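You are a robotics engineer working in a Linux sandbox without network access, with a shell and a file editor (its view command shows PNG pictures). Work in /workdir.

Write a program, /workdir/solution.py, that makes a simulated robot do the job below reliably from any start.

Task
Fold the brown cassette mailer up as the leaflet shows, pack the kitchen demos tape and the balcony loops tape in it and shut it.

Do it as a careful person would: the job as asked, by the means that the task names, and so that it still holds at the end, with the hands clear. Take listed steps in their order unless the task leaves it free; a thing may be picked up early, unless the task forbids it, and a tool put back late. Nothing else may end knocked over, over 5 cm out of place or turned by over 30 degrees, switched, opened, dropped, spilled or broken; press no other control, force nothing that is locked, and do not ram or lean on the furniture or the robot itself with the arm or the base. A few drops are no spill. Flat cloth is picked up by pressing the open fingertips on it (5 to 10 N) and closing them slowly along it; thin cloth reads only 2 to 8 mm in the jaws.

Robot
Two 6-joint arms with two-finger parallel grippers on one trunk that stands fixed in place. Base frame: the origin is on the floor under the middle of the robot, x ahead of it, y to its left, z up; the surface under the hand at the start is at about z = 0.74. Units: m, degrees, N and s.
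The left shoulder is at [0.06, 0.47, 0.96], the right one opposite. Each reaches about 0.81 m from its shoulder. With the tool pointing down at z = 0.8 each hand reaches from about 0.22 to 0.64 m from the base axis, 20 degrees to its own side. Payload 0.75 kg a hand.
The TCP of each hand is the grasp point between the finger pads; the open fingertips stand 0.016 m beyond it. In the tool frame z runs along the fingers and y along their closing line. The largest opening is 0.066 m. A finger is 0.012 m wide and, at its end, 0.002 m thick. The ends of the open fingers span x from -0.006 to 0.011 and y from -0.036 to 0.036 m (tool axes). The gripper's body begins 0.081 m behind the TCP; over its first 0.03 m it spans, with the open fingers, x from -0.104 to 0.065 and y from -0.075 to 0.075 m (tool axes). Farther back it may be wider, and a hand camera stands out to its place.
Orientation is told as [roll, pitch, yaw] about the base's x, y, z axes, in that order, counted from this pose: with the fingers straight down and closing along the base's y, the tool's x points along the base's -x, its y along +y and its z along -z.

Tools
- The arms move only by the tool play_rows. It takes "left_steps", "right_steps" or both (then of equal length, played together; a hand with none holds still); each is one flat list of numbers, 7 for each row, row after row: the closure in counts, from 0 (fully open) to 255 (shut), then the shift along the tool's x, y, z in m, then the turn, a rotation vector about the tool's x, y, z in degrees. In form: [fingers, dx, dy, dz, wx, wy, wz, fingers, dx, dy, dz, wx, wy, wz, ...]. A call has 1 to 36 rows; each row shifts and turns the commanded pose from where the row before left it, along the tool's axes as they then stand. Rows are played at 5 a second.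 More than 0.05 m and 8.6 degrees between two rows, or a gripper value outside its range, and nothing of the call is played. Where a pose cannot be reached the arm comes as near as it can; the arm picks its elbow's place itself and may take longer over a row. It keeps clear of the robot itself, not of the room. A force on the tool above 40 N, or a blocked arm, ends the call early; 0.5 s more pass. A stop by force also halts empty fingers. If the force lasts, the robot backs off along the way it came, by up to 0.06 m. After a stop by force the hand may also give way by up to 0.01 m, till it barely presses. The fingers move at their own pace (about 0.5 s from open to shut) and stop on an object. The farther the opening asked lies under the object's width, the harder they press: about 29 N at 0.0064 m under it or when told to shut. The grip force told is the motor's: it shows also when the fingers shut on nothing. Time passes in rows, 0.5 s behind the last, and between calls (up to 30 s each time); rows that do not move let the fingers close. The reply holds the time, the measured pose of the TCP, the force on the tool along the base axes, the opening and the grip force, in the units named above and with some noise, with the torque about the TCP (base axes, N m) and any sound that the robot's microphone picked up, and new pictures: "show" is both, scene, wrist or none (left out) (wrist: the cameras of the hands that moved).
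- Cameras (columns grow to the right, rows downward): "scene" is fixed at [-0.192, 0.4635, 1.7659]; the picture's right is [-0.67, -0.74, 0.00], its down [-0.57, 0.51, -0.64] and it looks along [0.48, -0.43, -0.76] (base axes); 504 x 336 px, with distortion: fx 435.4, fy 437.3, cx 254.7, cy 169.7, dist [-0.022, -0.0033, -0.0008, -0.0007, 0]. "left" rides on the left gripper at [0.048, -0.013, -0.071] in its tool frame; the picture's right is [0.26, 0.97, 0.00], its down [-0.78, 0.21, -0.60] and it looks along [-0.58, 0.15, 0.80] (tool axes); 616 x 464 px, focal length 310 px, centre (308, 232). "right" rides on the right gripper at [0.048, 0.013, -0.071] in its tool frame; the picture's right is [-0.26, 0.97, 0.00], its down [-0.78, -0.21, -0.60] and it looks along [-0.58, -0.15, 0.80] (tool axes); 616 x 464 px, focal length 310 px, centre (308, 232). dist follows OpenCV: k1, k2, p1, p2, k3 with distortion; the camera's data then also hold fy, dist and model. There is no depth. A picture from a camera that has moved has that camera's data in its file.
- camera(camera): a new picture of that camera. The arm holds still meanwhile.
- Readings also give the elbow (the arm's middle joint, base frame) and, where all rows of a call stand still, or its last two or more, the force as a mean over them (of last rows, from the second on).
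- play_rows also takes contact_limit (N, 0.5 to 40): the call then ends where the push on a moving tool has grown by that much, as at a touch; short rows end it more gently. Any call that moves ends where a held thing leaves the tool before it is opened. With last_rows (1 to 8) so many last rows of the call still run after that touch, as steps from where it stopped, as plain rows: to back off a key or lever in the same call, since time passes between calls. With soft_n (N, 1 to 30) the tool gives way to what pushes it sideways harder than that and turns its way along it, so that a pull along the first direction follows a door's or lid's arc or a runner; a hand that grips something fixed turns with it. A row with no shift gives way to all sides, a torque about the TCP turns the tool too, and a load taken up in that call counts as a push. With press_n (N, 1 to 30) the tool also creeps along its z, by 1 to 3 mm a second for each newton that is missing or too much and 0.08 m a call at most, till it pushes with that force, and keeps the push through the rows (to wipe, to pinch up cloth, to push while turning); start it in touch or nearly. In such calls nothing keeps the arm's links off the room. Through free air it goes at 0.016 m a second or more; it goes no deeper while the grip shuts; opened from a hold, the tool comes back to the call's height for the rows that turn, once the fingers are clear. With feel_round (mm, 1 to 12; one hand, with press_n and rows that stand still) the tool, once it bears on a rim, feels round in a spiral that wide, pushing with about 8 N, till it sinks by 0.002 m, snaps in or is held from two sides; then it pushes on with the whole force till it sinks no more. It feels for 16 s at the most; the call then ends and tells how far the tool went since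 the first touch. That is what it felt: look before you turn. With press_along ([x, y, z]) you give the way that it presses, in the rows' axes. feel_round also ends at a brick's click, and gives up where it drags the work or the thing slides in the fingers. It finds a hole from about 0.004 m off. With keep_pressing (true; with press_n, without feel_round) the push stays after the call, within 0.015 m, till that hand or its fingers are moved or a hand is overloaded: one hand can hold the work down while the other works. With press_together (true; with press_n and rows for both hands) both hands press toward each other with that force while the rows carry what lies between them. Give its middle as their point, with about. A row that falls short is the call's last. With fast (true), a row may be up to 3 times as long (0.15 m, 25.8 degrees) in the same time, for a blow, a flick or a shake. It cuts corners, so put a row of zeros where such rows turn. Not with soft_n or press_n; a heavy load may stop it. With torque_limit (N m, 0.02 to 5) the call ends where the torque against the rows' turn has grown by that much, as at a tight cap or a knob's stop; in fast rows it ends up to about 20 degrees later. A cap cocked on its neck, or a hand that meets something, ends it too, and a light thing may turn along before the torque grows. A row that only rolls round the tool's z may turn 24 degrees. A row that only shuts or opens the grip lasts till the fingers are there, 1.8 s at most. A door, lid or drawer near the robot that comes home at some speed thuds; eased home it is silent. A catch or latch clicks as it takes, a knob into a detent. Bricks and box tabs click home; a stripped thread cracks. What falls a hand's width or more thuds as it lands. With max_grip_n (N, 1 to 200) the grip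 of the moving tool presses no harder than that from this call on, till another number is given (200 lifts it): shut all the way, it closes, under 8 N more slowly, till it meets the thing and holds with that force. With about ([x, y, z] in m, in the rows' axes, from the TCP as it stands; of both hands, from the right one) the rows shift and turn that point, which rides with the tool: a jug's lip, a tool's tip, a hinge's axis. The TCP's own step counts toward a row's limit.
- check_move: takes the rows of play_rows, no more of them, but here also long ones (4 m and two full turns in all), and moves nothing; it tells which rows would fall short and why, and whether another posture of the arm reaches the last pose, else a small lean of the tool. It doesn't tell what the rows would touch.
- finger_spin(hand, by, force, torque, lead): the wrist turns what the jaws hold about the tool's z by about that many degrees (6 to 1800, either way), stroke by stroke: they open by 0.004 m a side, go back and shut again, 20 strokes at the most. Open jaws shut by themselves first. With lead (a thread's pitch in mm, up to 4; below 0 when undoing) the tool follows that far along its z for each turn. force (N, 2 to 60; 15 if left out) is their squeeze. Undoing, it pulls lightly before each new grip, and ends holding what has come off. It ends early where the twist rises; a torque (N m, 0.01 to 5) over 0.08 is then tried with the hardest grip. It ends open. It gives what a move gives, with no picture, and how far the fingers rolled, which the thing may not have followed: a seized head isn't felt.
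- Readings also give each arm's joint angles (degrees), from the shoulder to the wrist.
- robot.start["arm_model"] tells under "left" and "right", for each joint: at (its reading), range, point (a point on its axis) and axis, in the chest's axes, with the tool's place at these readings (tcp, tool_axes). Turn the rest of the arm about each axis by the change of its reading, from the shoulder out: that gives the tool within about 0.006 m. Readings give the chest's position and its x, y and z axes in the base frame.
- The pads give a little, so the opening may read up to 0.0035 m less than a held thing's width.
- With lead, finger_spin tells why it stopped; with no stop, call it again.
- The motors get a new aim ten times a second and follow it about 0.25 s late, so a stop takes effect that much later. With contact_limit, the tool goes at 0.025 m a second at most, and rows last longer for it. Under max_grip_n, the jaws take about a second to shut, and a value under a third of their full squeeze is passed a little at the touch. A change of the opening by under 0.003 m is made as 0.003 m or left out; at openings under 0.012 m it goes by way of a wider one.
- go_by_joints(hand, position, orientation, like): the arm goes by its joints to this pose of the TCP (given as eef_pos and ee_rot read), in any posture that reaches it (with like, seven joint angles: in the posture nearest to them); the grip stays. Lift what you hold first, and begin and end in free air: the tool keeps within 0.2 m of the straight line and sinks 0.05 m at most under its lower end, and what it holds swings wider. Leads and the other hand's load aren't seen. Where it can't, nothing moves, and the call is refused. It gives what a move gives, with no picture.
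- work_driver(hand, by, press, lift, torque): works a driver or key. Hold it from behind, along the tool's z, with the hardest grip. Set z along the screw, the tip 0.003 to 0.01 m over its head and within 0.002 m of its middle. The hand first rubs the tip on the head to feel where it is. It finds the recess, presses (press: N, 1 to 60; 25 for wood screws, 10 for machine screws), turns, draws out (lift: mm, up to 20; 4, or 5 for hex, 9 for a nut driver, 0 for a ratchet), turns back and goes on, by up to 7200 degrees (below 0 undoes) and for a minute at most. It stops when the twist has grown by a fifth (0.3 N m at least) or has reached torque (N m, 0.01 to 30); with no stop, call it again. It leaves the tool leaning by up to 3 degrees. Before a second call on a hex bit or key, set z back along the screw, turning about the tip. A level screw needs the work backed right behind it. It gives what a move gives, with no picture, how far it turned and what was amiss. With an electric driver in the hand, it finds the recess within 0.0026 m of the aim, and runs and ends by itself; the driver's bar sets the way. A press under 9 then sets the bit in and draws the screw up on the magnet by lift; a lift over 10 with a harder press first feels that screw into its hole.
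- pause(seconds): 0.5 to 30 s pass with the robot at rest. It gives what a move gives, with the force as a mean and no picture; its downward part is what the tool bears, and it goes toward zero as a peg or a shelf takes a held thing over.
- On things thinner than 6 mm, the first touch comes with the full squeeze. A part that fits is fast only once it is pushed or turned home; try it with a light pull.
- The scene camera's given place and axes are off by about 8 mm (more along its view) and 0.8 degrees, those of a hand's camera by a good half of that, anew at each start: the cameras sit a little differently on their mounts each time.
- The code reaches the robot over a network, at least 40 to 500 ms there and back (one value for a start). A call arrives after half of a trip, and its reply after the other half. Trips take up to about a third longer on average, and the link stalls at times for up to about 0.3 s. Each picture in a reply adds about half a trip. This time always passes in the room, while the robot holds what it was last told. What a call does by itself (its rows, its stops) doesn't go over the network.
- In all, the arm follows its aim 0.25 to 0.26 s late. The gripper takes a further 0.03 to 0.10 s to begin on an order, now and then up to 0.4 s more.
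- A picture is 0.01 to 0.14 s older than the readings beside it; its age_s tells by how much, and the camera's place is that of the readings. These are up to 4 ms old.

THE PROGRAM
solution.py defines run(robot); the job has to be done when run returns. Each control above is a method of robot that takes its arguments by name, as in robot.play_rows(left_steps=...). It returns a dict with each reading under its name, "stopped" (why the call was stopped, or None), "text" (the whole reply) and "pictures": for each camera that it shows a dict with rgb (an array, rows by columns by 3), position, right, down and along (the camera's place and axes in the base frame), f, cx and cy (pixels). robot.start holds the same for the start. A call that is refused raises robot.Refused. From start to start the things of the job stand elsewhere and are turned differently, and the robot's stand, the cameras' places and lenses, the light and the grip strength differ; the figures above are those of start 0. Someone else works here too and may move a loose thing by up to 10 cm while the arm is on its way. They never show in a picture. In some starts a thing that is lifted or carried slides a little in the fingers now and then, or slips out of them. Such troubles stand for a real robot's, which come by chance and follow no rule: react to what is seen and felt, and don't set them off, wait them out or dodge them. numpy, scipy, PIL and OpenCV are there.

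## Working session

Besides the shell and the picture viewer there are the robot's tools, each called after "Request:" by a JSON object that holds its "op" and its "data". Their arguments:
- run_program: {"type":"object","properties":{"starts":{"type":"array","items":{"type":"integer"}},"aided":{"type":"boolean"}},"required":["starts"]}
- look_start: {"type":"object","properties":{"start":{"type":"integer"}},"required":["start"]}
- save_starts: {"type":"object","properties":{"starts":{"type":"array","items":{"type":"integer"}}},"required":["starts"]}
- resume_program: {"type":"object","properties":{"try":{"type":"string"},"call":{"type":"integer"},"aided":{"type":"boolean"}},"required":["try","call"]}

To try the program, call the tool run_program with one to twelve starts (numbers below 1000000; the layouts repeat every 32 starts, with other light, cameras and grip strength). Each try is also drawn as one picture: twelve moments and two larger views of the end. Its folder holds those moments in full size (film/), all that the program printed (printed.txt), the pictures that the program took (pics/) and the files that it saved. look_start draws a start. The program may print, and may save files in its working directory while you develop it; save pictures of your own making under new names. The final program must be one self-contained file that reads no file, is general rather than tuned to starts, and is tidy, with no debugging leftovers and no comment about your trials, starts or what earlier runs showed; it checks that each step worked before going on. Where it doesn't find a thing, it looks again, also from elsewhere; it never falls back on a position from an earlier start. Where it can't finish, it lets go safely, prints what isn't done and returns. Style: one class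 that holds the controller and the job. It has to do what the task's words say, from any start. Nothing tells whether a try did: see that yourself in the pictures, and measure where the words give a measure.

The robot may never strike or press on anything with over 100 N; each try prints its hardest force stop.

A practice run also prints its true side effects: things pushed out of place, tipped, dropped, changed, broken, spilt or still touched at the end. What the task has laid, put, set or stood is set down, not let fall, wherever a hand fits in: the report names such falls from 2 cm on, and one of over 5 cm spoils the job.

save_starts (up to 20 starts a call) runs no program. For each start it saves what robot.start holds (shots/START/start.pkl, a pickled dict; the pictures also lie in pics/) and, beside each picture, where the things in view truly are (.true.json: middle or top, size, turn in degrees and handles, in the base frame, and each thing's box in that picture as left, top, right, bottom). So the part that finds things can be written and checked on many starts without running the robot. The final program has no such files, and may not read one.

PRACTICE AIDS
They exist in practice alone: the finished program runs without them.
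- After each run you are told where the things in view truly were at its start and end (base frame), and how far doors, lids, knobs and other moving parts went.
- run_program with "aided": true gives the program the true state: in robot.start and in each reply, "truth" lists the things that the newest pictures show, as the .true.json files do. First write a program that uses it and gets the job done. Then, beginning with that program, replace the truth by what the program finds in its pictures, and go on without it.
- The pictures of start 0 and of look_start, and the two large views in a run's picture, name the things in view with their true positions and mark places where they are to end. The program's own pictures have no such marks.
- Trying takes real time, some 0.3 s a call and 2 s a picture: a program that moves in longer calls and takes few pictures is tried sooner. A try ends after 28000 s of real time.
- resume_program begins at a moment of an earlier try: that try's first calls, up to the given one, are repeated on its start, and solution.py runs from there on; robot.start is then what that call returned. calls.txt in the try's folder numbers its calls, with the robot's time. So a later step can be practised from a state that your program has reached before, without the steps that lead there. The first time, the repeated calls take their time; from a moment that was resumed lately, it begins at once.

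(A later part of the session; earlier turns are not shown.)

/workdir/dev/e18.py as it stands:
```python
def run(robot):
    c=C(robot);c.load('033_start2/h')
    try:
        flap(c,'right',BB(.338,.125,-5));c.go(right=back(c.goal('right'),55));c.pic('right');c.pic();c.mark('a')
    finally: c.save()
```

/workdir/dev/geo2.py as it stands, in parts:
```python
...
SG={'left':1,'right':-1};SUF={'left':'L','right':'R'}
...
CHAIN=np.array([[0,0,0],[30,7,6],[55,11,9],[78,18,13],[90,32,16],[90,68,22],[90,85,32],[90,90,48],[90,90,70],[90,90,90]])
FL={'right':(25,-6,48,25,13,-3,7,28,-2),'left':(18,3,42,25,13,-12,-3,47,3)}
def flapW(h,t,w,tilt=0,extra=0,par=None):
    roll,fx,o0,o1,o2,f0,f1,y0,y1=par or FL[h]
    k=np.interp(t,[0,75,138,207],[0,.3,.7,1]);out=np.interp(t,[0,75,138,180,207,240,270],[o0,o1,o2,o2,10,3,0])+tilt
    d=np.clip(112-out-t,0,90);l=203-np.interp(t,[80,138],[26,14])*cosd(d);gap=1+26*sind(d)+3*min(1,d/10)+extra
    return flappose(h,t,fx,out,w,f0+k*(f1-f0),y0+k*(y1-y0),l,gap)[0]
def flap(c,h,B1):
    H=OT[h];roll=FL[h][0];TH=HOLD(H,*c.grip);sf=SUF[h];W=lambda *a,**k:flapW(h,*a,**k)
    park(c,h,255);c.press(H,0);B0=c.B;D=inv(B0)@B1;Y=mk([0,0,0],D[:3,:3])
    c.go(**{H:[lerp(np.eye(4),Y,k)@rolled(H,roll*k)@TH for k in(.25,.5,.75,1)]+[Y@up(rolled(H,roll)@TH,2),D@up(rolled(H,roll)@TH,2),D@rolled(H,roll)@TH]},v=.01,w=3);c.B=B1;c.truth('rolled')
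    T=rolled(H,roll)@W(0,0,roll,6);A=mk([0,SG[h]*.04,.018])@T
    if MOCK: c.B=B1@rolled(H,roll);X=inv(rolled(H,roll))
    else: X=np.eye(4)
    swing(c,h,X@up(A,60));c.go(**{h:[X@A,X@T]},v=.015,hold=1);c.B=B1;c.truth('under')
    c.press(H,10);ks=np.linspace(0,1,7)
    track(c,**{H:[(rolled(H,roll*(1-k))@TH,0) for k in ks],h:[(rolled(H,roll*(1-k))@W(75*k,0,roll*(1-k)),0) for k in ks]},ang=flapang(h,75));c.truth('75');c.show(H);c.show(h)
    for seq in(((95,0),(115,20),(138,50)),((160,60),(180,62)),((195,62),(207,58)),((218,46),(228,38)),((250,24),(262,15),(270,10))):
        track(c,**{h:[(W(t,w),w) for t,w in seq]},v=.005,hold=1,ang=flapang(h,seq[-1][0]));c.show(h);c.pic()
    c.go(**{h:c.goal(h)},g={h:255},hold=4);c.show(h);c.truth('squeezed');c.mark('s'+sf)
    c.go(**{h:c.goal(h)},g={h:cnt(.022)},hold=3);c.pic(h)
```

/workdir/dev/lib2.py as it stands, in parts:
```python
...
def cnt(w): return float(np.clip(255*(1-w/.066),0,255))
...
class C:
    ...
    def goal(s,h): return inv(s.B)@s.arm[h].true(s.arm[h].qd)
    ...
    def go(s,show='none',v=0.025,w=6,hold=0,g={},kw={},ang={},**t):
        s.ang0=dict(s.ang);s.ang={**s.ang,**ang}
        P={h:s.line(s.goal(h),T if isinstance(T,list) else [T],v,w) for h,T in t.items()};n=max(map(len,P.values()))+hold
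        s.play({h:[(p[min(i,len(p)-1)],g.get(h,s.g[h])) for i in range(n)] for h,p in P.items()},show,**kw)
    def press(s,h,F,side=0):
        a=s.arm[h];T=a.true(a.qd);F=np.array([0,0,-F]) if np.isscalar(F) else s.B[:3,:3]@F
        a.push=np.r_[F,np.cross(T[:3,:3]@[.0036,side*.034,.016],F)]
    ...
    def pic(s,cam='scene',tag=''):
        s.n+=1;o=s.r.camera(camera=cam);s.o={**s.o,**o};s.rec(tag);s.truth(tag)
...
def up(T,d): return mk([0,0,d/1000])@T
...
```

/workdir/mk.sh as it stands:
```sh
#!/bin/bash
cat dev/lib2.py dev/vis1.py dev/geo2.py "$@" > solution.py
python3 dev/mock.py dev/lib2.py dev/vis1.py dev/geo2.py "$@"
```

```bash
cd /workdir; sed -i "s/'right':(25,-6,48,25,13,-3,7,28,-2)/'right':(25,-6,48,25,13,-3,7,52,-2)/" dev/geo2.py; ./mk.sh dev/e18.py
```

```text
 line [118, 4] 21 rows: l finger-fearL -1@11
 line [124, 4] 13 rows: l finger-fearL -1@0
 line [126, 4] 4 rows: r rail-other -0@2
 line [127, 4] 5 rows: r finger-fearR -2@0, r finger-outerR -0@0, r finger-topR -1@0, r finger-innerR -1@0
```

Request:
{"op": "resume_program", "data": {"try": "033_start2", "call": 170, "aided": true}}

```text
start 2: the program ran to its end; ended at 712 s after 21 calls; force stops 0; side effects: tape mailer front is still touched; tape mailer right inner is still touched; picture: runs/034_start2/film.png
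truly, at the start (base frame, m): brown cassette mailer middle [0.336, 0.035, 0.741], turned -94.0 degrees; kitchen demos tape middle [0.395, -0.265, 0.784], turned -97.0 degrees; brown cassette mailer inside top [0.34, 0.035, 0.743], turned -94.0 degrees; balcony loops tape middle [0.386, -0.344, 0.784], turned -97.0 degrees; tape stand middle [0.39, -0.304, 0.753], turned -97.0 degrees; brown cassette mailer front wall middle [0.255, 0.041, 0.741], turned to 0.0 degrees (shut 90.0, open 0.0); brown cassette mailer right inner wall middle [0.324, -0.141, 0.741], turned to 0.0 degrees (shut 90.0, open 0.0); brown cassette mailer right front ear middle [0.249, -0.062, 0.741], turned to -0.0 degrees (shut 90.0, open 0.0); brown cassette mailer right wall top middle [0.326, -0.109, 0.741], turned to 0.0 degrees (shut 90.0, open 0.0); brown cassette mailer right outer wall middle [0.328, -0.077, 0.741], turned to -0.0 degrees (shut 90.0, open 0.0); brown cassette mailer back wall middle [0.417, 0.03, 0.741], turned to -0.0 degrees (shut 90.0, open 0.0); brown cassette mailer left front ear middle [0.263, 0.144, 0.741], turned to -0.0 degrees (shut 90.0, open 0.0); brown cassette mailer right back ear middle [0.409, -0.073, 0.741], turned to 0.0 degrees (shut 90.0, open 0.0); brown cassette mailer left outer wall middle [0.344, 0.148, 0.741], turned to -0.0 degrees (shut 90.0, open 0.0); brown cassette mailer left wall top middle [0.346, 0.18, 0.741], turned to 0.0 degrees (shut 90.0, open 0.0); brown cassette mailer left back ear middle [0.423, 0.133, 0.741], turned to 0.0 degrees (shut 90.0, open 0.0)
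truly, at the end (base frame, m): brown cassette mailer middle [0.335, 0.123, 0.743], turned -96.0 degrees; kitchen demos tape middle [0.395, -0.265, 0.784], turned -97.0 degrees; brown cassette mailer inside top [0.339, 0.122, 0.745], turned -96.0 degrees; balcony loops tape middle [0.386, -0.344, 0.784], turned -97.0 degrees; brown cassette mailer right inner wall middle [0.328, 0.053, 0.808], turned to 67.4 degrees (shut 90.0, open 0.0); brown cassette mailer right wall top middle [0.324, 0.024, 0.803], turned to 36.2 degrees (shut 90.0, open 0.0); brown cassette mailer front wall middle [0.282, 0.129, 0.772], turned to 87.6 degrees (shut 90.0, open 0.0); brown cassette mailer left front ear middle [0.313, 0.209, 0.77], turned to 82.9 degrees (shut 90.0, open 0.0); brown cassette mailer right front ear middle [0.296, 0.046, 0.773], turned to 87.2 degrees (shut 90.0, open 0.0); brown cassette mailer right outer wall middle [0.325, 0.031, 0.772], turned to 71.2 degrees (shut 90.0, open 0.0); brown cassette mailer right back ear middle [0.368, 0.036, 0.779], turned to 80.9 degrees (shut 90.0, open 0.0); brown cassette mailer left outer wall middle [0.347, 0.234, 0.746], turned to 9.9 degrees (shut 90.0, open 0.0); brown cassette mailer left back ear middle [0.386, 0.204, 0.775], turned to 74.8 degrees (shut 90.0, open 0.0); brown cassette mailer right lid wing middle [0.419, 0.022, 0.846], turned to 0.0 degrees (shut 90.0, open 0.0); brown cassette mailer left wall top middle [0.351, 0.266, 0.751], turned to 1.2 degrees (shut 90.0, open 0.0); brown cassette mailer back wall middle [0.398, 0.116, 0.77], turned to 68.1 degrees (shut 90.0, open 0.0)
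truly, parts that move: brown cassette mailer front wall turns from 90 (shut) to 0 (open) degrees: 0 at the start, 0 to 88.4 on the way, 87.6 at the end; brown cassette mailer right inner wall turns from 90 (shut) to 0 (open) degrees: 0 at the start, 0 to 113.3 on the way, 67.4 at the end; brown cassette mailer right front ear turns from 90 (shut) to 0 (open) degrees: -0 at the start, -0 to 90.1 on the way, 87.2 at the end; brown cassette mailer right wall top turns from 90 (shut) to 0 (open) degrees: 0 at the start, 0 to 64.3 on the way, 36.2 at the end; brown cassette mailer right outer wall turns from 90 (shut) to 0 (open) degrees: -0 at the start, -0 to 90.5 on the way, 71.2 at the end; brown cassette mailer back wall turns from 90 (shut) to 0 (open) degrees: -0 at the start, -0 to 68.8 on the way, 68.1 at the end; brown cassette mailer left front ear turns from 90 (shut) to 0 (open) degrees: -0 at the start, -0 to 83 on the way, 82.9 at the end; brown cassette mailer right back ear turns from 90 (shut) to 0 (open) degrees: 0 at the start, 0 to 96.4 on the way, 80.9 at the end
172 rolled T [0.339, 0.134, 0.778] -5.0 25 fw=88 lfe=83 low=23 lbe=75 lwt=2 bw=69 rfe=83 liw=1 rbe=77
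174 under T [0.339, 0.133, 0.778] -5.0 25 fw=88 lfe=83 low=23 lbe=75 lwt=2 bw=69 rfe=83 rbe=77 liw=1
175 75 T [0.335, 0.128, 0.741] -6.0 0 riw=12 fw=88 lfe=83 rwt=13 row=51 low=10 rbe=77 rfe=85 lbe=75 lwt=1 bw=69 liw=1
 l tip [-55.5  29.6  24.5] e [-2.2  2.6 -0.4] [-0.2  0.5 -0.3] F [-1.8, 7.1, 12.3] w 0.0018 32.5
 r tip [  -4.3 -137.6   82.4] e [2.3 0.6 1.9] [ 0.4  0.2 -0.2] F [-2.6, -6.6, 1.9] w 0.0 25.6
 r tip [ -6.9 -76.6  89.4] e [ 5.2 -1.2  1. ] [-0.  -0.  -0.8] F [-2.2, -10.2, 0.8] w 0.0502 0.1
177  T [0.336, 0.128, 0.742] -6.0 0 riw=14 fw=88 rwt=28 lfe=83 row=90 rfe=90 rbe=92 low=10 lbe=75 lwt=1 bw=69
 r tip [ -4.7 -64.4  62.9] e [3.3 2.6 5.8] [ 0.6 -0.2 -0.4] F [-3.2, -6.8, 3.9] w 0.0632 0.6
179  T [0.336, 0.128, 0.741] -5.0 0 rwt=64 riw=17 fw=88 row=89 lfe=83 rfe=89 rbe=96 low=10 lbe=75 bw=69 lwt=1
 r tip [ -1.9 -66.4  43.5] e [2.7 1.9 4.9] [ 0.4 -0.  -0.4] F [-1.6, -7.9, 2.8] w 0.0575 0.3
181  T [0.336, 0.127, 0.741] -6.0 0 rwt=62 riw=54 row=87 fw=88 rfe=89 lfe=83 rbe=90 low=10 bw=68 lbe=75 lwt=1
 r tip [ -3.4 -63.9  35.3] e [1.8 3.2 6.5] [ 0.4 -0.1 -0.1] F [-3.0, -6.2, 3.1] w 0.0382 0.6
183  T [0.336, 0.127, 0.741] -6.0 0 riw=78 rwt=56 row=88 rfe=89 fw=88 rbe=89 lfe=83 low=10 bw=68 lbe=75 lwt=1
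 r tip [ -0.8 -71.2  33.7] e [ 4.9  8.7 15.2] [ 2.2 -0.7 -0.6] F [1.5, 2.9, 10.3] w 0.0187 26.3
185  T [0.337, 0.128, 0.741] -5.0 0 rwt=47 riw=112 row=90 rfe=89 fw=88 rbe=89 lfe=83 low=10 bw=68 lbe=75 lwt=1
 r tip [ -0.8 -71.4  33.7] e [ 5.   8.5 15.2] [ 2.2 -0.7 -0.6] F [1.5, 2.1, 11.1] w 0.0185 25.3
186 squeezed T [0.337, 0.127, 0.741] -5.0 0 rwt=46 riw=113 row=90 rfe=89 fw=88 rbe=89 lfe=83 low=10 bw=68 lbe=75 lwt=1
MARK sR 186
188  T [0.335, 0.126, 0.742] -6.0 0 riw=110 rwt=41 row=89 rfe=89 fw=88 rbe=89 lfe=83 low=10 bw=68 lbe=75 lwt=1
NOTE 189 stopped in row 3 (right hand) the held thing left the tool; the commanded pose is now the measured one
190  T [0.335, 0.123, 0.743] -6.0 1 riw=67 rwt=36 fw=88 lfe=83 rfe=87 rbe=81 low=10 lbe=75 lwt=1 bw=68
191  T [0.335, 0.123, 0.743] -6.0 1 riw=67 rwt=36 fw=88 lfe=83 rfe=87 row=71 rbe=81 low=10 lbe=75 lwt=1 bw=68
MARK a 191
```

```bash
cd /workdir; python3 - <<'E'
s=open('dev/geo2.py').read()
s=s.replace("np.interp(t,[80,138],[26,14])","np.interp(t,[80,138,180,228,270],[26,18,13,7,1])")
s=s.replace("""    for seq in(((95,0),(115,20),(138,50)),((160,60),(180,62)),((195,62),(207,58)),((218,46),(228,38)),((250,24),(262,15),(270,10))):
""","""    for seq in(((95,0),(115,20),(138,50)),((160,60),(180,63)),((195,63),(207,60)),((218,52),(228,44)),((240,34),(250,26)),((262,16),(270,10))):
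        if seq[0][0]>140: c.press(h,6,SG[h])
""")
s=s.replace("c.go(**{h:c.goal(h)},g={h:cnt(.022)},hold=3);c.pic(h)","c.press(h,0);c.go(**{h:up(c.goal(h),2)},g={h:cnt(.03)},hold=3);c.pic(h)")
open('dev/geo2.py','w').write(s)
E
./mk.sh dev/e18.py
```

```text
 line [118, 4] 21 rows: l finger-fearL -1@11
 line [124, 4] 13 rows: l finger-fearL -1@0
 line [127, 4] 5 rows: l cam-other -1@3, r rail-other -1@3
 line [127, 4] 5 rows: l cam-other -3@1, r rail-other -3@1
 line [128, 4] 5 rows: r finger-fearR -2@0, r finger-outerR -0@0, r finger-topR -1@0, r finger-innerR -1@0
```

Request:
{"op": "resume_program", "data": {"try": "033_start2", "call": 170, "aided": true}}

```text
start 2: the program ran to its end; ended at 715 s after 23 calls; force stops 0; side effects: tape mailer front is still touched; tape mailer right roll is still touched; tape mailer right inner is still touched; picture: runs/035_start2/film.png
truly, at the start (base frame, m): brown cassette mailer middle [0.336, 0.035, 0.741], turned -94.0 degrees; kitchen demos tape middle [0.395, -0.265, 0.784], turned -97.0 degrees; brown cassette mailer inside top [0.34, 0.035, 0.743], turned -94.0 degrees; balcony loops tape middle [0.386, -0.344, 0.784], turned -97.0 degrees; tape stand middle [0.39, -0.304, 0.753], turned -97.0 degrees; brown cassette mailer front wall middle [0.255, 0.041, 0.741], turned to 0.0 degrees (shut 90.0, open 0.0); brown cassette mailer right inner wall middle [0.324, -0.141, 0.741], turned to 0.0 degrees (shut 90.0, open 0.0); brown cassette mailer right front ear middle [0.249, -0.062, 0.741], turned to -0.0 degrees (shut 90.0, open 0.0); brown cassette mailer right wall top middle [0.326, -0.109, 0.741], turned to 0.0 degrees (shut 90.0, open 0.0); brown cassette mailer right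 outer wall middle [0.328, -0.077, 0.741], turned to -0.0 degrees (shut 90.0, open 0.0); brown cassette mailer back wall middle [0.417, 0.03, 0.741], turned to -0.0 degrees (shut 90.0, open 0.0); brown cassette mailer left front ear middle [0.263, 0.144, 0.741], turned to -0.0 degrees (shut 90.0, open 0.0); brown cassette mailer right back ear middle [0.409, -0.073, 0.741], turned to 0.0 degrees (shut 90.0, open 0.0); brown cassette mailer left outer wall middle [0.344, 0.148, 0.741], turned to -0.0 degrees (shut 90.0, open 0.0); brown cassette mailer left wall top middle [0.346, 0.18, 0.741], turned to 0.0 degrees (shut 90.0, open 0.0); brown cassette mailer left back ear middle [0.423, 0.133, 0.741], turned to 0.0 degrees (shut 90.0, open 0.0)
truly, at the end (base frame, m): brown cassette mailer middle [0.334, 0.124, 0.742], turned -96.0 degrees; kitchen demos tape middle [0.395, -0.265, 0.784], turned -97.0 degrees; brown cassette mailer inside top [0.338, 0.123, 0.743], turned -96.0 degrees; balcony loops tape middle [0.386, -0.344, 0.784], turned -97.0 degrees; brown cassette mailer right wall top middle [0.324, 0.032, 0.802], turned to 37.1 degrees (shut 90.0, open 0.0); brown cassette mailer right inner wall middle [0.327, 0.061, 0.798], turned to 78.1 degrees (shut 90.0, open 0.0); brown cassette mailer front wall middle [0.281, 0.13, 0.77], turned to 87.5 degrees (shut 90.0, open 0.0); brown cassette mailer right outer wall middle [0.325, 0.036, 0.771], turned to 79.6 degrees (shut 90.0, open 0.0); brown cassette mailer left front ear middle [0.313, 0.209, 0.77], turned to 82.9 degrees (shut 90.0, open 0.0); brown cassette mailer right back ear middle [0.367, 0.038, 0.776], turned to 84.8 degrees (shut 90.0, open 0.0); brown cassette mailer left outer wall middle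 [0.347, 0.235, 0.747], turned to 10.4 degrees (shut 90.0, open 0.0); brown cassette mailer left back ear middle [0.386, 0.204, 0.775], turned to 74.8 degrees (shut 90.0, open 0.0); brown cassette mailer right lid wing middle [0.417, 0.021, 0.843], turned to 0.0 degrees (shut 90.0, open 0.0); brown cassette mailer back wall middle [0.397, 0.117, 0.769], turned to 68.2 degrees (shut 90.0, open 0.0); brown cassette mailer left wall top middle [0.35, 0.267, 0.753], turned to 1.2 degrees (shut 90.0, open 0.0); brown cassette mailer lid middle [0.427, 0.114, 0.843], turned to -0.3 degrees (shut 90.0, open 0.0)
truly, parts that move: brown cassette mailer front wall turns from 90 (shut) to 0 (open) degrees: 0 at the start, 0 to 88.4 on the way, 87.5 at the end; brown cassette mailer right inner wall turns from 90 (shut) to 0 (open) degrees: 0 at the start, 0 to 118.6 on the way, 78.1 at the end; brown cassette mailer right front ear turns from 90 (shut) to 0 (open) degrees: -0 at the start, -0 to 90.1 on the way, 90.1 at the end; brown cassette mailer right wall top turns from 90 (shut) to 0 (open) degrees: 0 at the start, 0 to 41.1 on the way, 37.1 at the end; brown cassette mailer right outer wall turns from 90 (shut) to 0 (open) degrees: -0 at the start, -0 to 90.5 on the way, 79.6 at the end; brown cassette mailer back wall turns from 90 (shut) to 0 (open) degrees: -0 at the start, -0 to 68.9 on the way, 68.2 at the end; brown cassette mailer left front ear turns from 90 (shut) to 0 (open) degrees: -0 at the start, -0 to 83 on the way, 82.9 at the end; brown cassette mailer right back ear turns from 90 (shut) to 0 (open) degrees: 0 at the start, 0 to 100 on the way, 84.8 at the end
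172 rolled T [0.338, 0.134, 0.778] -5.0 25 fw=88 lfe=83 low=24 lbe=75 lwt=2 bw=69 rfe=83 liw=1 rbe=77
174 under T [0.339, 0.134, 0.777] -5.0 25 fw=88 lfe=83 low=24 lbe=75 lwt=1 bw=69 rfe=83 rbe=77 liw=1
175 75 T [0.336, 0.128, 0.741] -6.0 0 riw=12 fw=88 lfe=83 rwt=12 row=51 low=11 rbe=77 rfe=85 lbe=75 lwt=1 bw=69 liw=1
 l tip [-55.2  29.7  24.5] e [-1.9  2.7 -0.5] [-0.1  0.4  0. ] F [-1.2, 5.1, 11.3] w 0.0018 32.6
 r tip [  -4.7 -137.6   82.5] e [1.9 0.6 2. ] [ 0.3  0.3 -0. ] F [-3.2, -6.8, 3.2] w 0.0 25.3
 r tip [ -7.  -79.3  88.1] e [ 5.2 -0.9  2.4] [ 0.3 -0.  -0.7] F [-2.2, -8.6, 1.8] w 0.0497 0.1
177  T [0.336, 0.128, 0.742] -5.0 0 riw=13 fw=88 lfe=83 row=90 rbe=92 low=11 lbe=75 lwt=1 bw=69 liw=1
 r tip [ -6.8 -69.4  53.3] e [ 1.3 -2.9 -3.6] [-0.7  0.  -0.1] F [-3.4, -7.9, 4.3] w 0.0632 0.0
179  T [0.336, 0.128, 0.741] -5.0 0 riw=30 fw=88 lfe=83 rbe=100 low=11 lbe=75 bw=69 lwt=1 liw=1
 r tip [ -5.3 -67.5  31.8] e [-0.7 -2.  -4.6] [-0.6  0.3 -0. ] F [-2.6, -6.8, 3.4] w 0.0606 0.0
181  T [0.336, 0.128, 0.741] -5.0 0 riw=74 fw=88 rbe=94 lfe=83 low=11 bw=68 lbe=75 lwt=1 liw=1
 r tip [ -7.1 -64.8  21.2] e [-2.   0.6 -2.1] [-0.2  0.2 -0. ] F [-3.7, -6.0, 3.1] w 0.0442 0.2
183  T [0.336, 0.128, 0.741] -5.0 0 riw=94 fw=88 lfe=83 rbe=89 low=11 bw=68 lbe=75 lwt=1 liw=1
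 r tip [ -7.3 -66.2  19.9] e [-1.8  4.4  8.1] [ 0.6  0.3 -0.4] F [-5.2, -11.7, 12.7] w 0.0294 18.0
185  T [0.336, 0.127, 0.741] -6.0 0 riw=109 fw=88 rbe=89 lfe=83 low=11 bw=68 lbe=75 lwt=1 liw=1
 r tip [ -7.  -71.8  19.3] e [-1.2  8.1 13.8] [ 1.6 -0.3 -0.5] F [0.8, 5.7, 7.6] w 0.0203 28.8
187  T [0.335, 0.126, 0.741] -5.0 0 riw=118 fw=88 rbe=89 lfe=83 low=11 bw=68 lbe=75 lwt=1 liw=1
 r tip [ -6.9 -72.3  19.3] e [-1.1  7.6 13.8] [ 1.5 -0.3 -0.5] F [-0.6, 3.9, 7.3] w 0.0192 25.4
188 squeezed T [0.335, 0.126, 0.741] -5.0 0 riw=117 fw=88 rbe=89 lfe=83 low=11 bw=68 lbe=75 lwt=1 liw=1
MARK sR 188
190  T [0.334, 0.124, 0.742] -6.0 0 riw=109 row=89 rwt=41 fw=88 rbe=89 lfe=83 low=10 bw=68 lbe=75 lwt=1
NOTE 191 stopped in row 3 (right hand) the held thing left the tool; the commanded pose is now the measured one
192  T [0.334, 0.124, 0.742] -6.0 0 rwt=37 riw=78 fw=88 row=80 lfe=83 rbe=85 low=10 lbe=75 bw=68 lwt=1
193  T [0.334, 0.124, 0.742] -6.0 0 rwt=37 riw=78 fw=88 row=80 lfe=83 rbe=85 low=10 lbe=75 bw=68 lwt=1
MARK a 193
```

```bash
cd /workdir; ls; ls dev; wc -l dev/lib2.py dev/geo2.py dev/vis1.py dev/e18.py; cat dev/geo2.py
```

```text
dev
geo.py
m.png
mk.sh
mont.py
pics
runs
shots
solution.py
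start0
base0.py
cal.pkl
cal2.pkl
chk.py
e1.py
e10.py
e11.py
e12.py
e13.py
e14.py
e15.py
e16.py
e17.py
e18.py
e2.py
e3.py
e4.py
e5.py
e6.py
e7.py
e8.py
e9.py
fmask.npy
geo2.py
kin.py
layouts.pkl
lib0.py
lib1.py
lib2.py
mock.py
mount.pkl
t1.py
t10.py
t11.py
t12.py
t13.py
t14.py
t15.py
t16.py
t17.py
t18.py
t19.py
t2.py
t20.py
t21.py
t22.py
t23.py
t24.py
t25.py
t26.py
t3.py
t4.py
t5.py
t6.py
t7.py
t8.py
t9.py
ts.py
util.py
views.pkl
vis1.py
  218 dev/lib2.py
  129 dev/geo2.py
   55 dev/vis1.py
    5 dev/e18.py
  407 total
def _panels():
    out={'base':(None,0,0,[(-52.5,-83.3),(52.5,-83.3),(52.5,83.3),(-52.5,83.3)]),
     'front':('base',(-52.5,0),(0,1),[(-52.5,80),(-110,80),(-110,10.5),(-104,8.5),(-100,0),(-104,-8.5),(-110,-10.5),(-110,-80),(-52.5,-80)]),
     'back':('base',(52.5,0),(0,-1),[(52.5,-80),(110.5,-80),(110.5,80),(52.5,80)]),
     'lid':('back',(110.5,0),(0,-1),[(110.5,-72),(212,-72),(212,72),(110.5,72)])}
    half=[(212,67.5),(244,67),(254,64),(260.5,56.7),(263.3,47)]
    out['flap']=('lid',(212,0),(0,-1),[(x,-y) for x,y in half]+half[::-1])
    ear=[(55.5,80),(108.5,80),(106.5,103),(92.5,126.8),(58.5,126.8),(55.5,122)]
    for n,s in(('L',1),('R',-1)):
        def add(name,parent,y,poly): out[name+n]=(parent,(0,s*y),(s,0),[(a,s*b) for a,b in poly])
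        add('fear','front',80,[(-a,b) for a,b in ear]);add('bear','back',80,ear)
        add('outer','base',83.3,[(-54,83.3),(54,83.3),(54,141.2),(-54,141.2)])
        add('top','outer'+n,141.2,[(-49.5,141.2),(49.5,141.2),(49.5,148.1),(-49.5,148.1)])
        add('inner','top'+n,148.1,[(-49.5,148.1),(49.5,148.1),(47,203),(-47,203)])
        add('wing','lid',72,[(112.5,72),(204,72),(188.3,120),(157,120),(139.3,109.8),(125.3,97.5),(115.5,84)])
    return out
PANELS=_panels()
def frames(ang):
    F={'base':np.eye(4)}
    for n,(par,pt,ax,poly) in PANELS.items():
        if par:
            p=np.array([*pt,1.5])/1000;R=rv(np.radians(ang.get(n,0))*np.array([*ax,0.]));F[n]=F[par]@mk(p-R@p,R)
    return F
SG={'left':1,'right':-1};SUF={'left':'L','right':'R'}
def HOLD(h,y,lean,fl,front=88): return G('front',dict(front=front),-76,SG[h]*y,-SG[h]*lean,fl*SG[h])
def rolled(h,a):
    """box tipped toward hand h's side"""
    p=np.array([0,SG[h]*.0833,0]);R=Rx(-SG[h]*a);return mk(p-R@p,R)
def earpath(h,wall,wa,es,out,fore,yaw,r=28,l=37,gap=5):
    s=SG[h];n=('fear' if wall=='front' else 'bear')+SUF[h];R=P(0,0,0,s*yaw,-fore,s*out)[:3,:3];res=[]
    for e in es:
        p=frames({wall:wa,n:e})[n]@np.array([(52.5+r)*(1 if wall=='back' else -1),s*(80+l),-gap,1000])/1000;res.append((mk(p[:3],R),{n:e}))
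    return res
CHAIN=np.array([[0,0,0],[20,7,6],[45,11,9],[70,17,13],[90,28,20],[90,50,40],[90,62,55],[90,72,66],[90,82,78],[90,90,90]])
def flapang(h,t): return {k+SUF[h]:np.interp(t,CHAIN.sum(1),CHAIN[:,i]) for i,k in enumerate(('outer','top','inner'))}
def flappose(h,t,x,out,w,fore=0,yaw=0,l=184,gap=1):
    """the finger nearer the box's middle bears on the inner wall's underside"""
    s=SG[h];ang=flapang(h,t);p=frames(ang)['inner'+SUF[h]]@np.array([x,s*l,-gap,1000])/1000
    return fing(mk(p[:3],P(0,0,0,180+s*yaw,-fore,s*out)[:3,:3]),w/1000,s),ang
def BB(x,y,yaw=0): return mk([x,y,.74],Rz(yaw))
def back(T,d): return T@mk([0,0,-d/1000])
def swing(c,h,T,g=None,flip=False,speed=7):
    """joint-space move"""
    a=c.arm[h];q=a.solve(c.B@T,np.array([0,.5,2,0,1,0.]))
    if q[4]<0: q[3]+=np.pi;q[4]*=-1;q[5]+=np.pi
    q[[3,5]]=(q[[3,5]]+np.pi)%(2*np.pi)-np.pi
    if a.qd[4]<0: return c.joints(h,q)
    n=1
    while True:
        Ts=[inv(c.B)@a.true(a.qd+(q-a.qd)*t) for t in np.linspace(0,1,n+1)];D=[inv(A)@B for A,B in zip(Ts,Ts[1:])]
        if max(max(np.linalg.norm(d[:3,3])/.035,np.degrees(np.linalg.norm(vr(d[:3,:3])))/speed) for d in D)<=1 and np.degrees(abs(q-a.qd)).max()/n<12: break
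        n+=1
    c.ang0=dict(c.ang);c.play({h:[(T,c.g[h] if g is None else g) for T in Ts[1:]]})
def wait(c,t):
    while t>0 and not MOCK: c.n+=1;c.r.pause(seconds=min(t,30));t-=30
def carry(c,h,B1,lift=4):
    T0=c.goal(h);T=inv(c.B)@B1@T0
    if MOCK: c.B=B1;c.arm[h].qd=c.arm[h].solve(B1@T0,c.arm[h].qd);return
    c.go(**{h:[up(T0,lift),up(T,lift),T]},v=.012,w=3,hold=1);c.B=B1
def wallgrip(wall):
    n,x,psi,es={'back':('bearL',76,239,[54,37,-5,-22]),'front':('fearL',-76,-43,[56,35,0,-20])}[wall]
    def E(th,e=None,dz=0):
        a={wall:th,n:np.interp(th,[0,45,90,130],es) if e is None else e};return G(n,a,x,106,psi,-1,dz),a
    return n,E
def liftear(c,wall):
    n,E=wallgrip(wall);x=76 if wall=='back' else -76;h='left'
    pinch(c,h,(x,126.8),(0,1),0,6,25,46.8,0,34,n);see(c)
    if MOCK: c.ang[n]=12
    pinch(c,h,(x,126.8),(0,1),0,7,25,46.8,c.ang[n],60,n);see(c)
def foldwall(c,wall):
    n,E=wallgrip(wall);h='left';T0,a0=E(0);T=T0.copy();T[:3,3]=E(0,c.ang[n],2)[0][:3,3];A=back(T,35)
    c.go(left=up(c.goal(h),100))
    if wall=='back': c.jump(h,up(A,130),True)
    else: swing(c,h,up(A,80))
    c.go(left=A,g={h:cnt(.028)},hold=1);c.settle(h);c.go(left=T,v=.008,hold=1);c.show(h)
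    c.go(left=[lerp(T,T0,t) for t in(.01,.2,.5,1)],g={h:255},hold=1,ang=a0);c.show(h)
    for tt in((5,20,45),(60,75,90),(110,120,132)): c.go(left=[E(t)[0] for t in tt],w=4,ang=E(tt[-1])[1])
    c.show(h);c.truth()
def endwall(c,wall,B1):
    n,E=wallgrip(wall);h='left';wait(c,60)
    c.go(left=[E(110)[0],E(90)[0],E(82,0)[0]],w=5,ang=E(82,0)[1]);carry(c,h,B1)
    c.go(left=c.goal(h),g={h:cnt(.024)},hold=2,ang={n:0});c.go(left=[back(c.goal(h),15),up(back(c.goal(h),30),50)]);see(c)
OT={'left':'right','right':'left'}
def park(c,h,g=None):
    s=SG[h];swing(c,h,inv(c.B)@P(330,s*350,1000,0),g)
def hold(c,H,gy,lean,fl):
    c.grip=(gy,lean,fl);T=HOLD(H,*c.grip,c.ang['front']);swing(c,H,up(back(T,60),40),cnt(.03));c.go(**{H:back(T,45)},hold=1);c.settle(H)
    c.go(**{H:T},v=.012,hold=1);c.go(**{H:T},g={H:255},hold=2);c.go(**{H:HOLD(H,*c.grip)},w=3,ang=dict(front=88));c.press(H,8);c.go(**{H:c.goal(H)},hold=1);c.show(H,'hold');c.truth()
def unhold(c,H,a=80):
    c.press(H,0);T=HOLD(H,*c.grip,a);c.go(**{H:T},w=3,ang=dict(front=a));c.go(**{H:T},g={H:cnt(.025)},hold=2);c.go(**{H:[back(T,50),up(back(T,70),80)]})
def ear(c,h,wall):
    n=('fear' if wall=='front' else 'bear')+SUF[h];wa=c.ang[wall]
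    o0,o1={'fearR':((22,6,-52),(44,-2,-100)),'fearL':((35,-10,30),(41,8,0)),'bearR':((24,30,-55),(33,25,-16)),'bearL':((48,0,-70),(43,22,-5))}[n]
    def E(e,gap=5):
        k=np.clip(e/142,0,1);return earpath(h,wall,wa,[e],*(np.array(o0)*(1-k)+np.array(o1)*k),r=32,gap=gap)[0][0]
    T=E(0,22);swing(c,h,up(back(T,70),30),255);c.go(**{h:[back(T,50),T]},v=.015,hold=1)
    for es in((0,15,30,50,70),(90,110,125,142)): c.go(**{h:[E(e) for e in es]},v=.008,ang={n:es[-1]})
    c.go(**{h:c.goal(h)},hold=1);c.show(h);c.truth(n);wait(c,60)
    c.go(**{h:[E(e) for e in(125,105,85,70)]},v=.008,ang={n:80});c.go(**{h:[back(E(65),40),up(back(E(65),80),40)]});c.truth(n)
def track(c,v=.008,w=4,hold=0,ang={},kw={},**keys):
    """keys: hand -> list of (pose, opening mm); played together"""
    c.ang0=dict(c.ang);c.ang={**c.ang,**ang};out={h:[] for h in keys};cur={h:(c.goal(h),66*(1-c.g[h]/255)) for h in keys}
    for step in zip(*keys.values()):
        n=max(len(c.line(cur[h][0],[T],v,w)) for h,(T,_) in zip(keys,step))
        for h,(T,o) in zip(keys,step):
            A,o0=cur[h];out[h]+=[(lerp(A,T,(i+1)/n),cnt((o0+(o-o0)*(i+1)/n)/1000)) for i in range(n)];cur[h]=(T,o)
    c.play({h:p+p[-1:]*hold for h,p in out.items()},**kw)
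CHAIN=np.array([[0,0,0],[30,7,6],[55,11,9],[78,18,13],[90,32,16],[90,68,22],[90,85,32],[90,90,48],[90,90,70],[90,90,90]])
FL={'right':(25,-6,48,25,13,-3,7,52,-2),'left':(18,3,42,25,13,-12,-3,47,3)}
def flapW(h,t,w,tilt=0,extra=0,par=None):
    roll,fx,o0,o1,o2,f0,f1,y0,y1=par or FL[h]
    k=np.interp(t,[0,75,138,207],[0,.3,.7,1]);out=np.interp(t,[0,75,138,180,207,240,270],[o0,o1,o2,o2,10,3,0])+tilt
    d=np.clip(112-out-t,0,90);l=203-np.interp(t,[80,138,180,228,270],[26,18,13,7,1])*cosd(d);gap=1+26*sind(d)+3*min(1,d/10)+extra
    return flappose(h,t,fx,out,w,f0+k*(f1-f0),y0+k*(y1-y0),l,gap)[0]
def flap(c,h,B1):
    H=OT[h];roll=FL[h][0];TH=HOLD(H,*c.grip);sf=SUF[h];W=lambda *a,**k:flapW(h,*a,**k)
    park(c,h,255);c.press(H,0);B0=c.B;D=inv(B0)@B1;Y=mk([0,0,0],D[:3,:3])
    c.go(**{H:[lerp(np.eye(4),Y,k)@rolled(H,roll*k)@TH for k in(.25,.5,.75,1)]+[Y@up(rolled(H,roll)@TH,2),D@up(rolled(H,roll)@TH,2),D@rolled(H,roll)@TH]},v=.01,w=3);c.B=B1;c.truth('rolled')
    T=rolled(H,roll)@W(0,0,roll,6);A=mk([0,SG[h]*.04,.018])@T
    if MOCK: c.B=B1@rolled(H,roll);X=inv(rolled(H,roll))
    else: X=np.eye(4)
    swing(c,h,X@up(A,60));c.go(**{h:[X@A,X@T]},v=.015,hold=1);c.B=B1;c.truth('under')
    c.press(H,10);ks=np.linspace(0,1,7)
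    track(c,**{H:[(rolled(H,roll*(1-k))@TH,0) for k in ks],h:[(rolled(H,roll*(1-k))@W(75*k,0,roll*(1-k)),0) for k in ks]},ang=flapang(h,75));c.truth('75');c.show(H);c.show(h)
    for seq in(((95,0),(115,20),(138,50)),((160,60),(180,63)),((195,63),(207,60)),((218,52),(228,44)),((240,34),(250,26)),((262,16),(270,10))):
        if seq[0][0]>140: c.press(h,6,SG[h])
        track(c,**{h:[(W(t,w),w) for t,w in seq]},v=.005,hold=1,ang=flapang(h,seq[-1][0]));c.show(h);c.pic()
    c.go(**{h:c.goal(h)},g={h:255},hold=4);c.show(h);c.truth('squeezed');c.mark('s'+sf)
    c.press(h,0);c.go(**{h:up(c.goal(h),2)},g={h:cnt(.03)},hold=3);c.pic(h)
```

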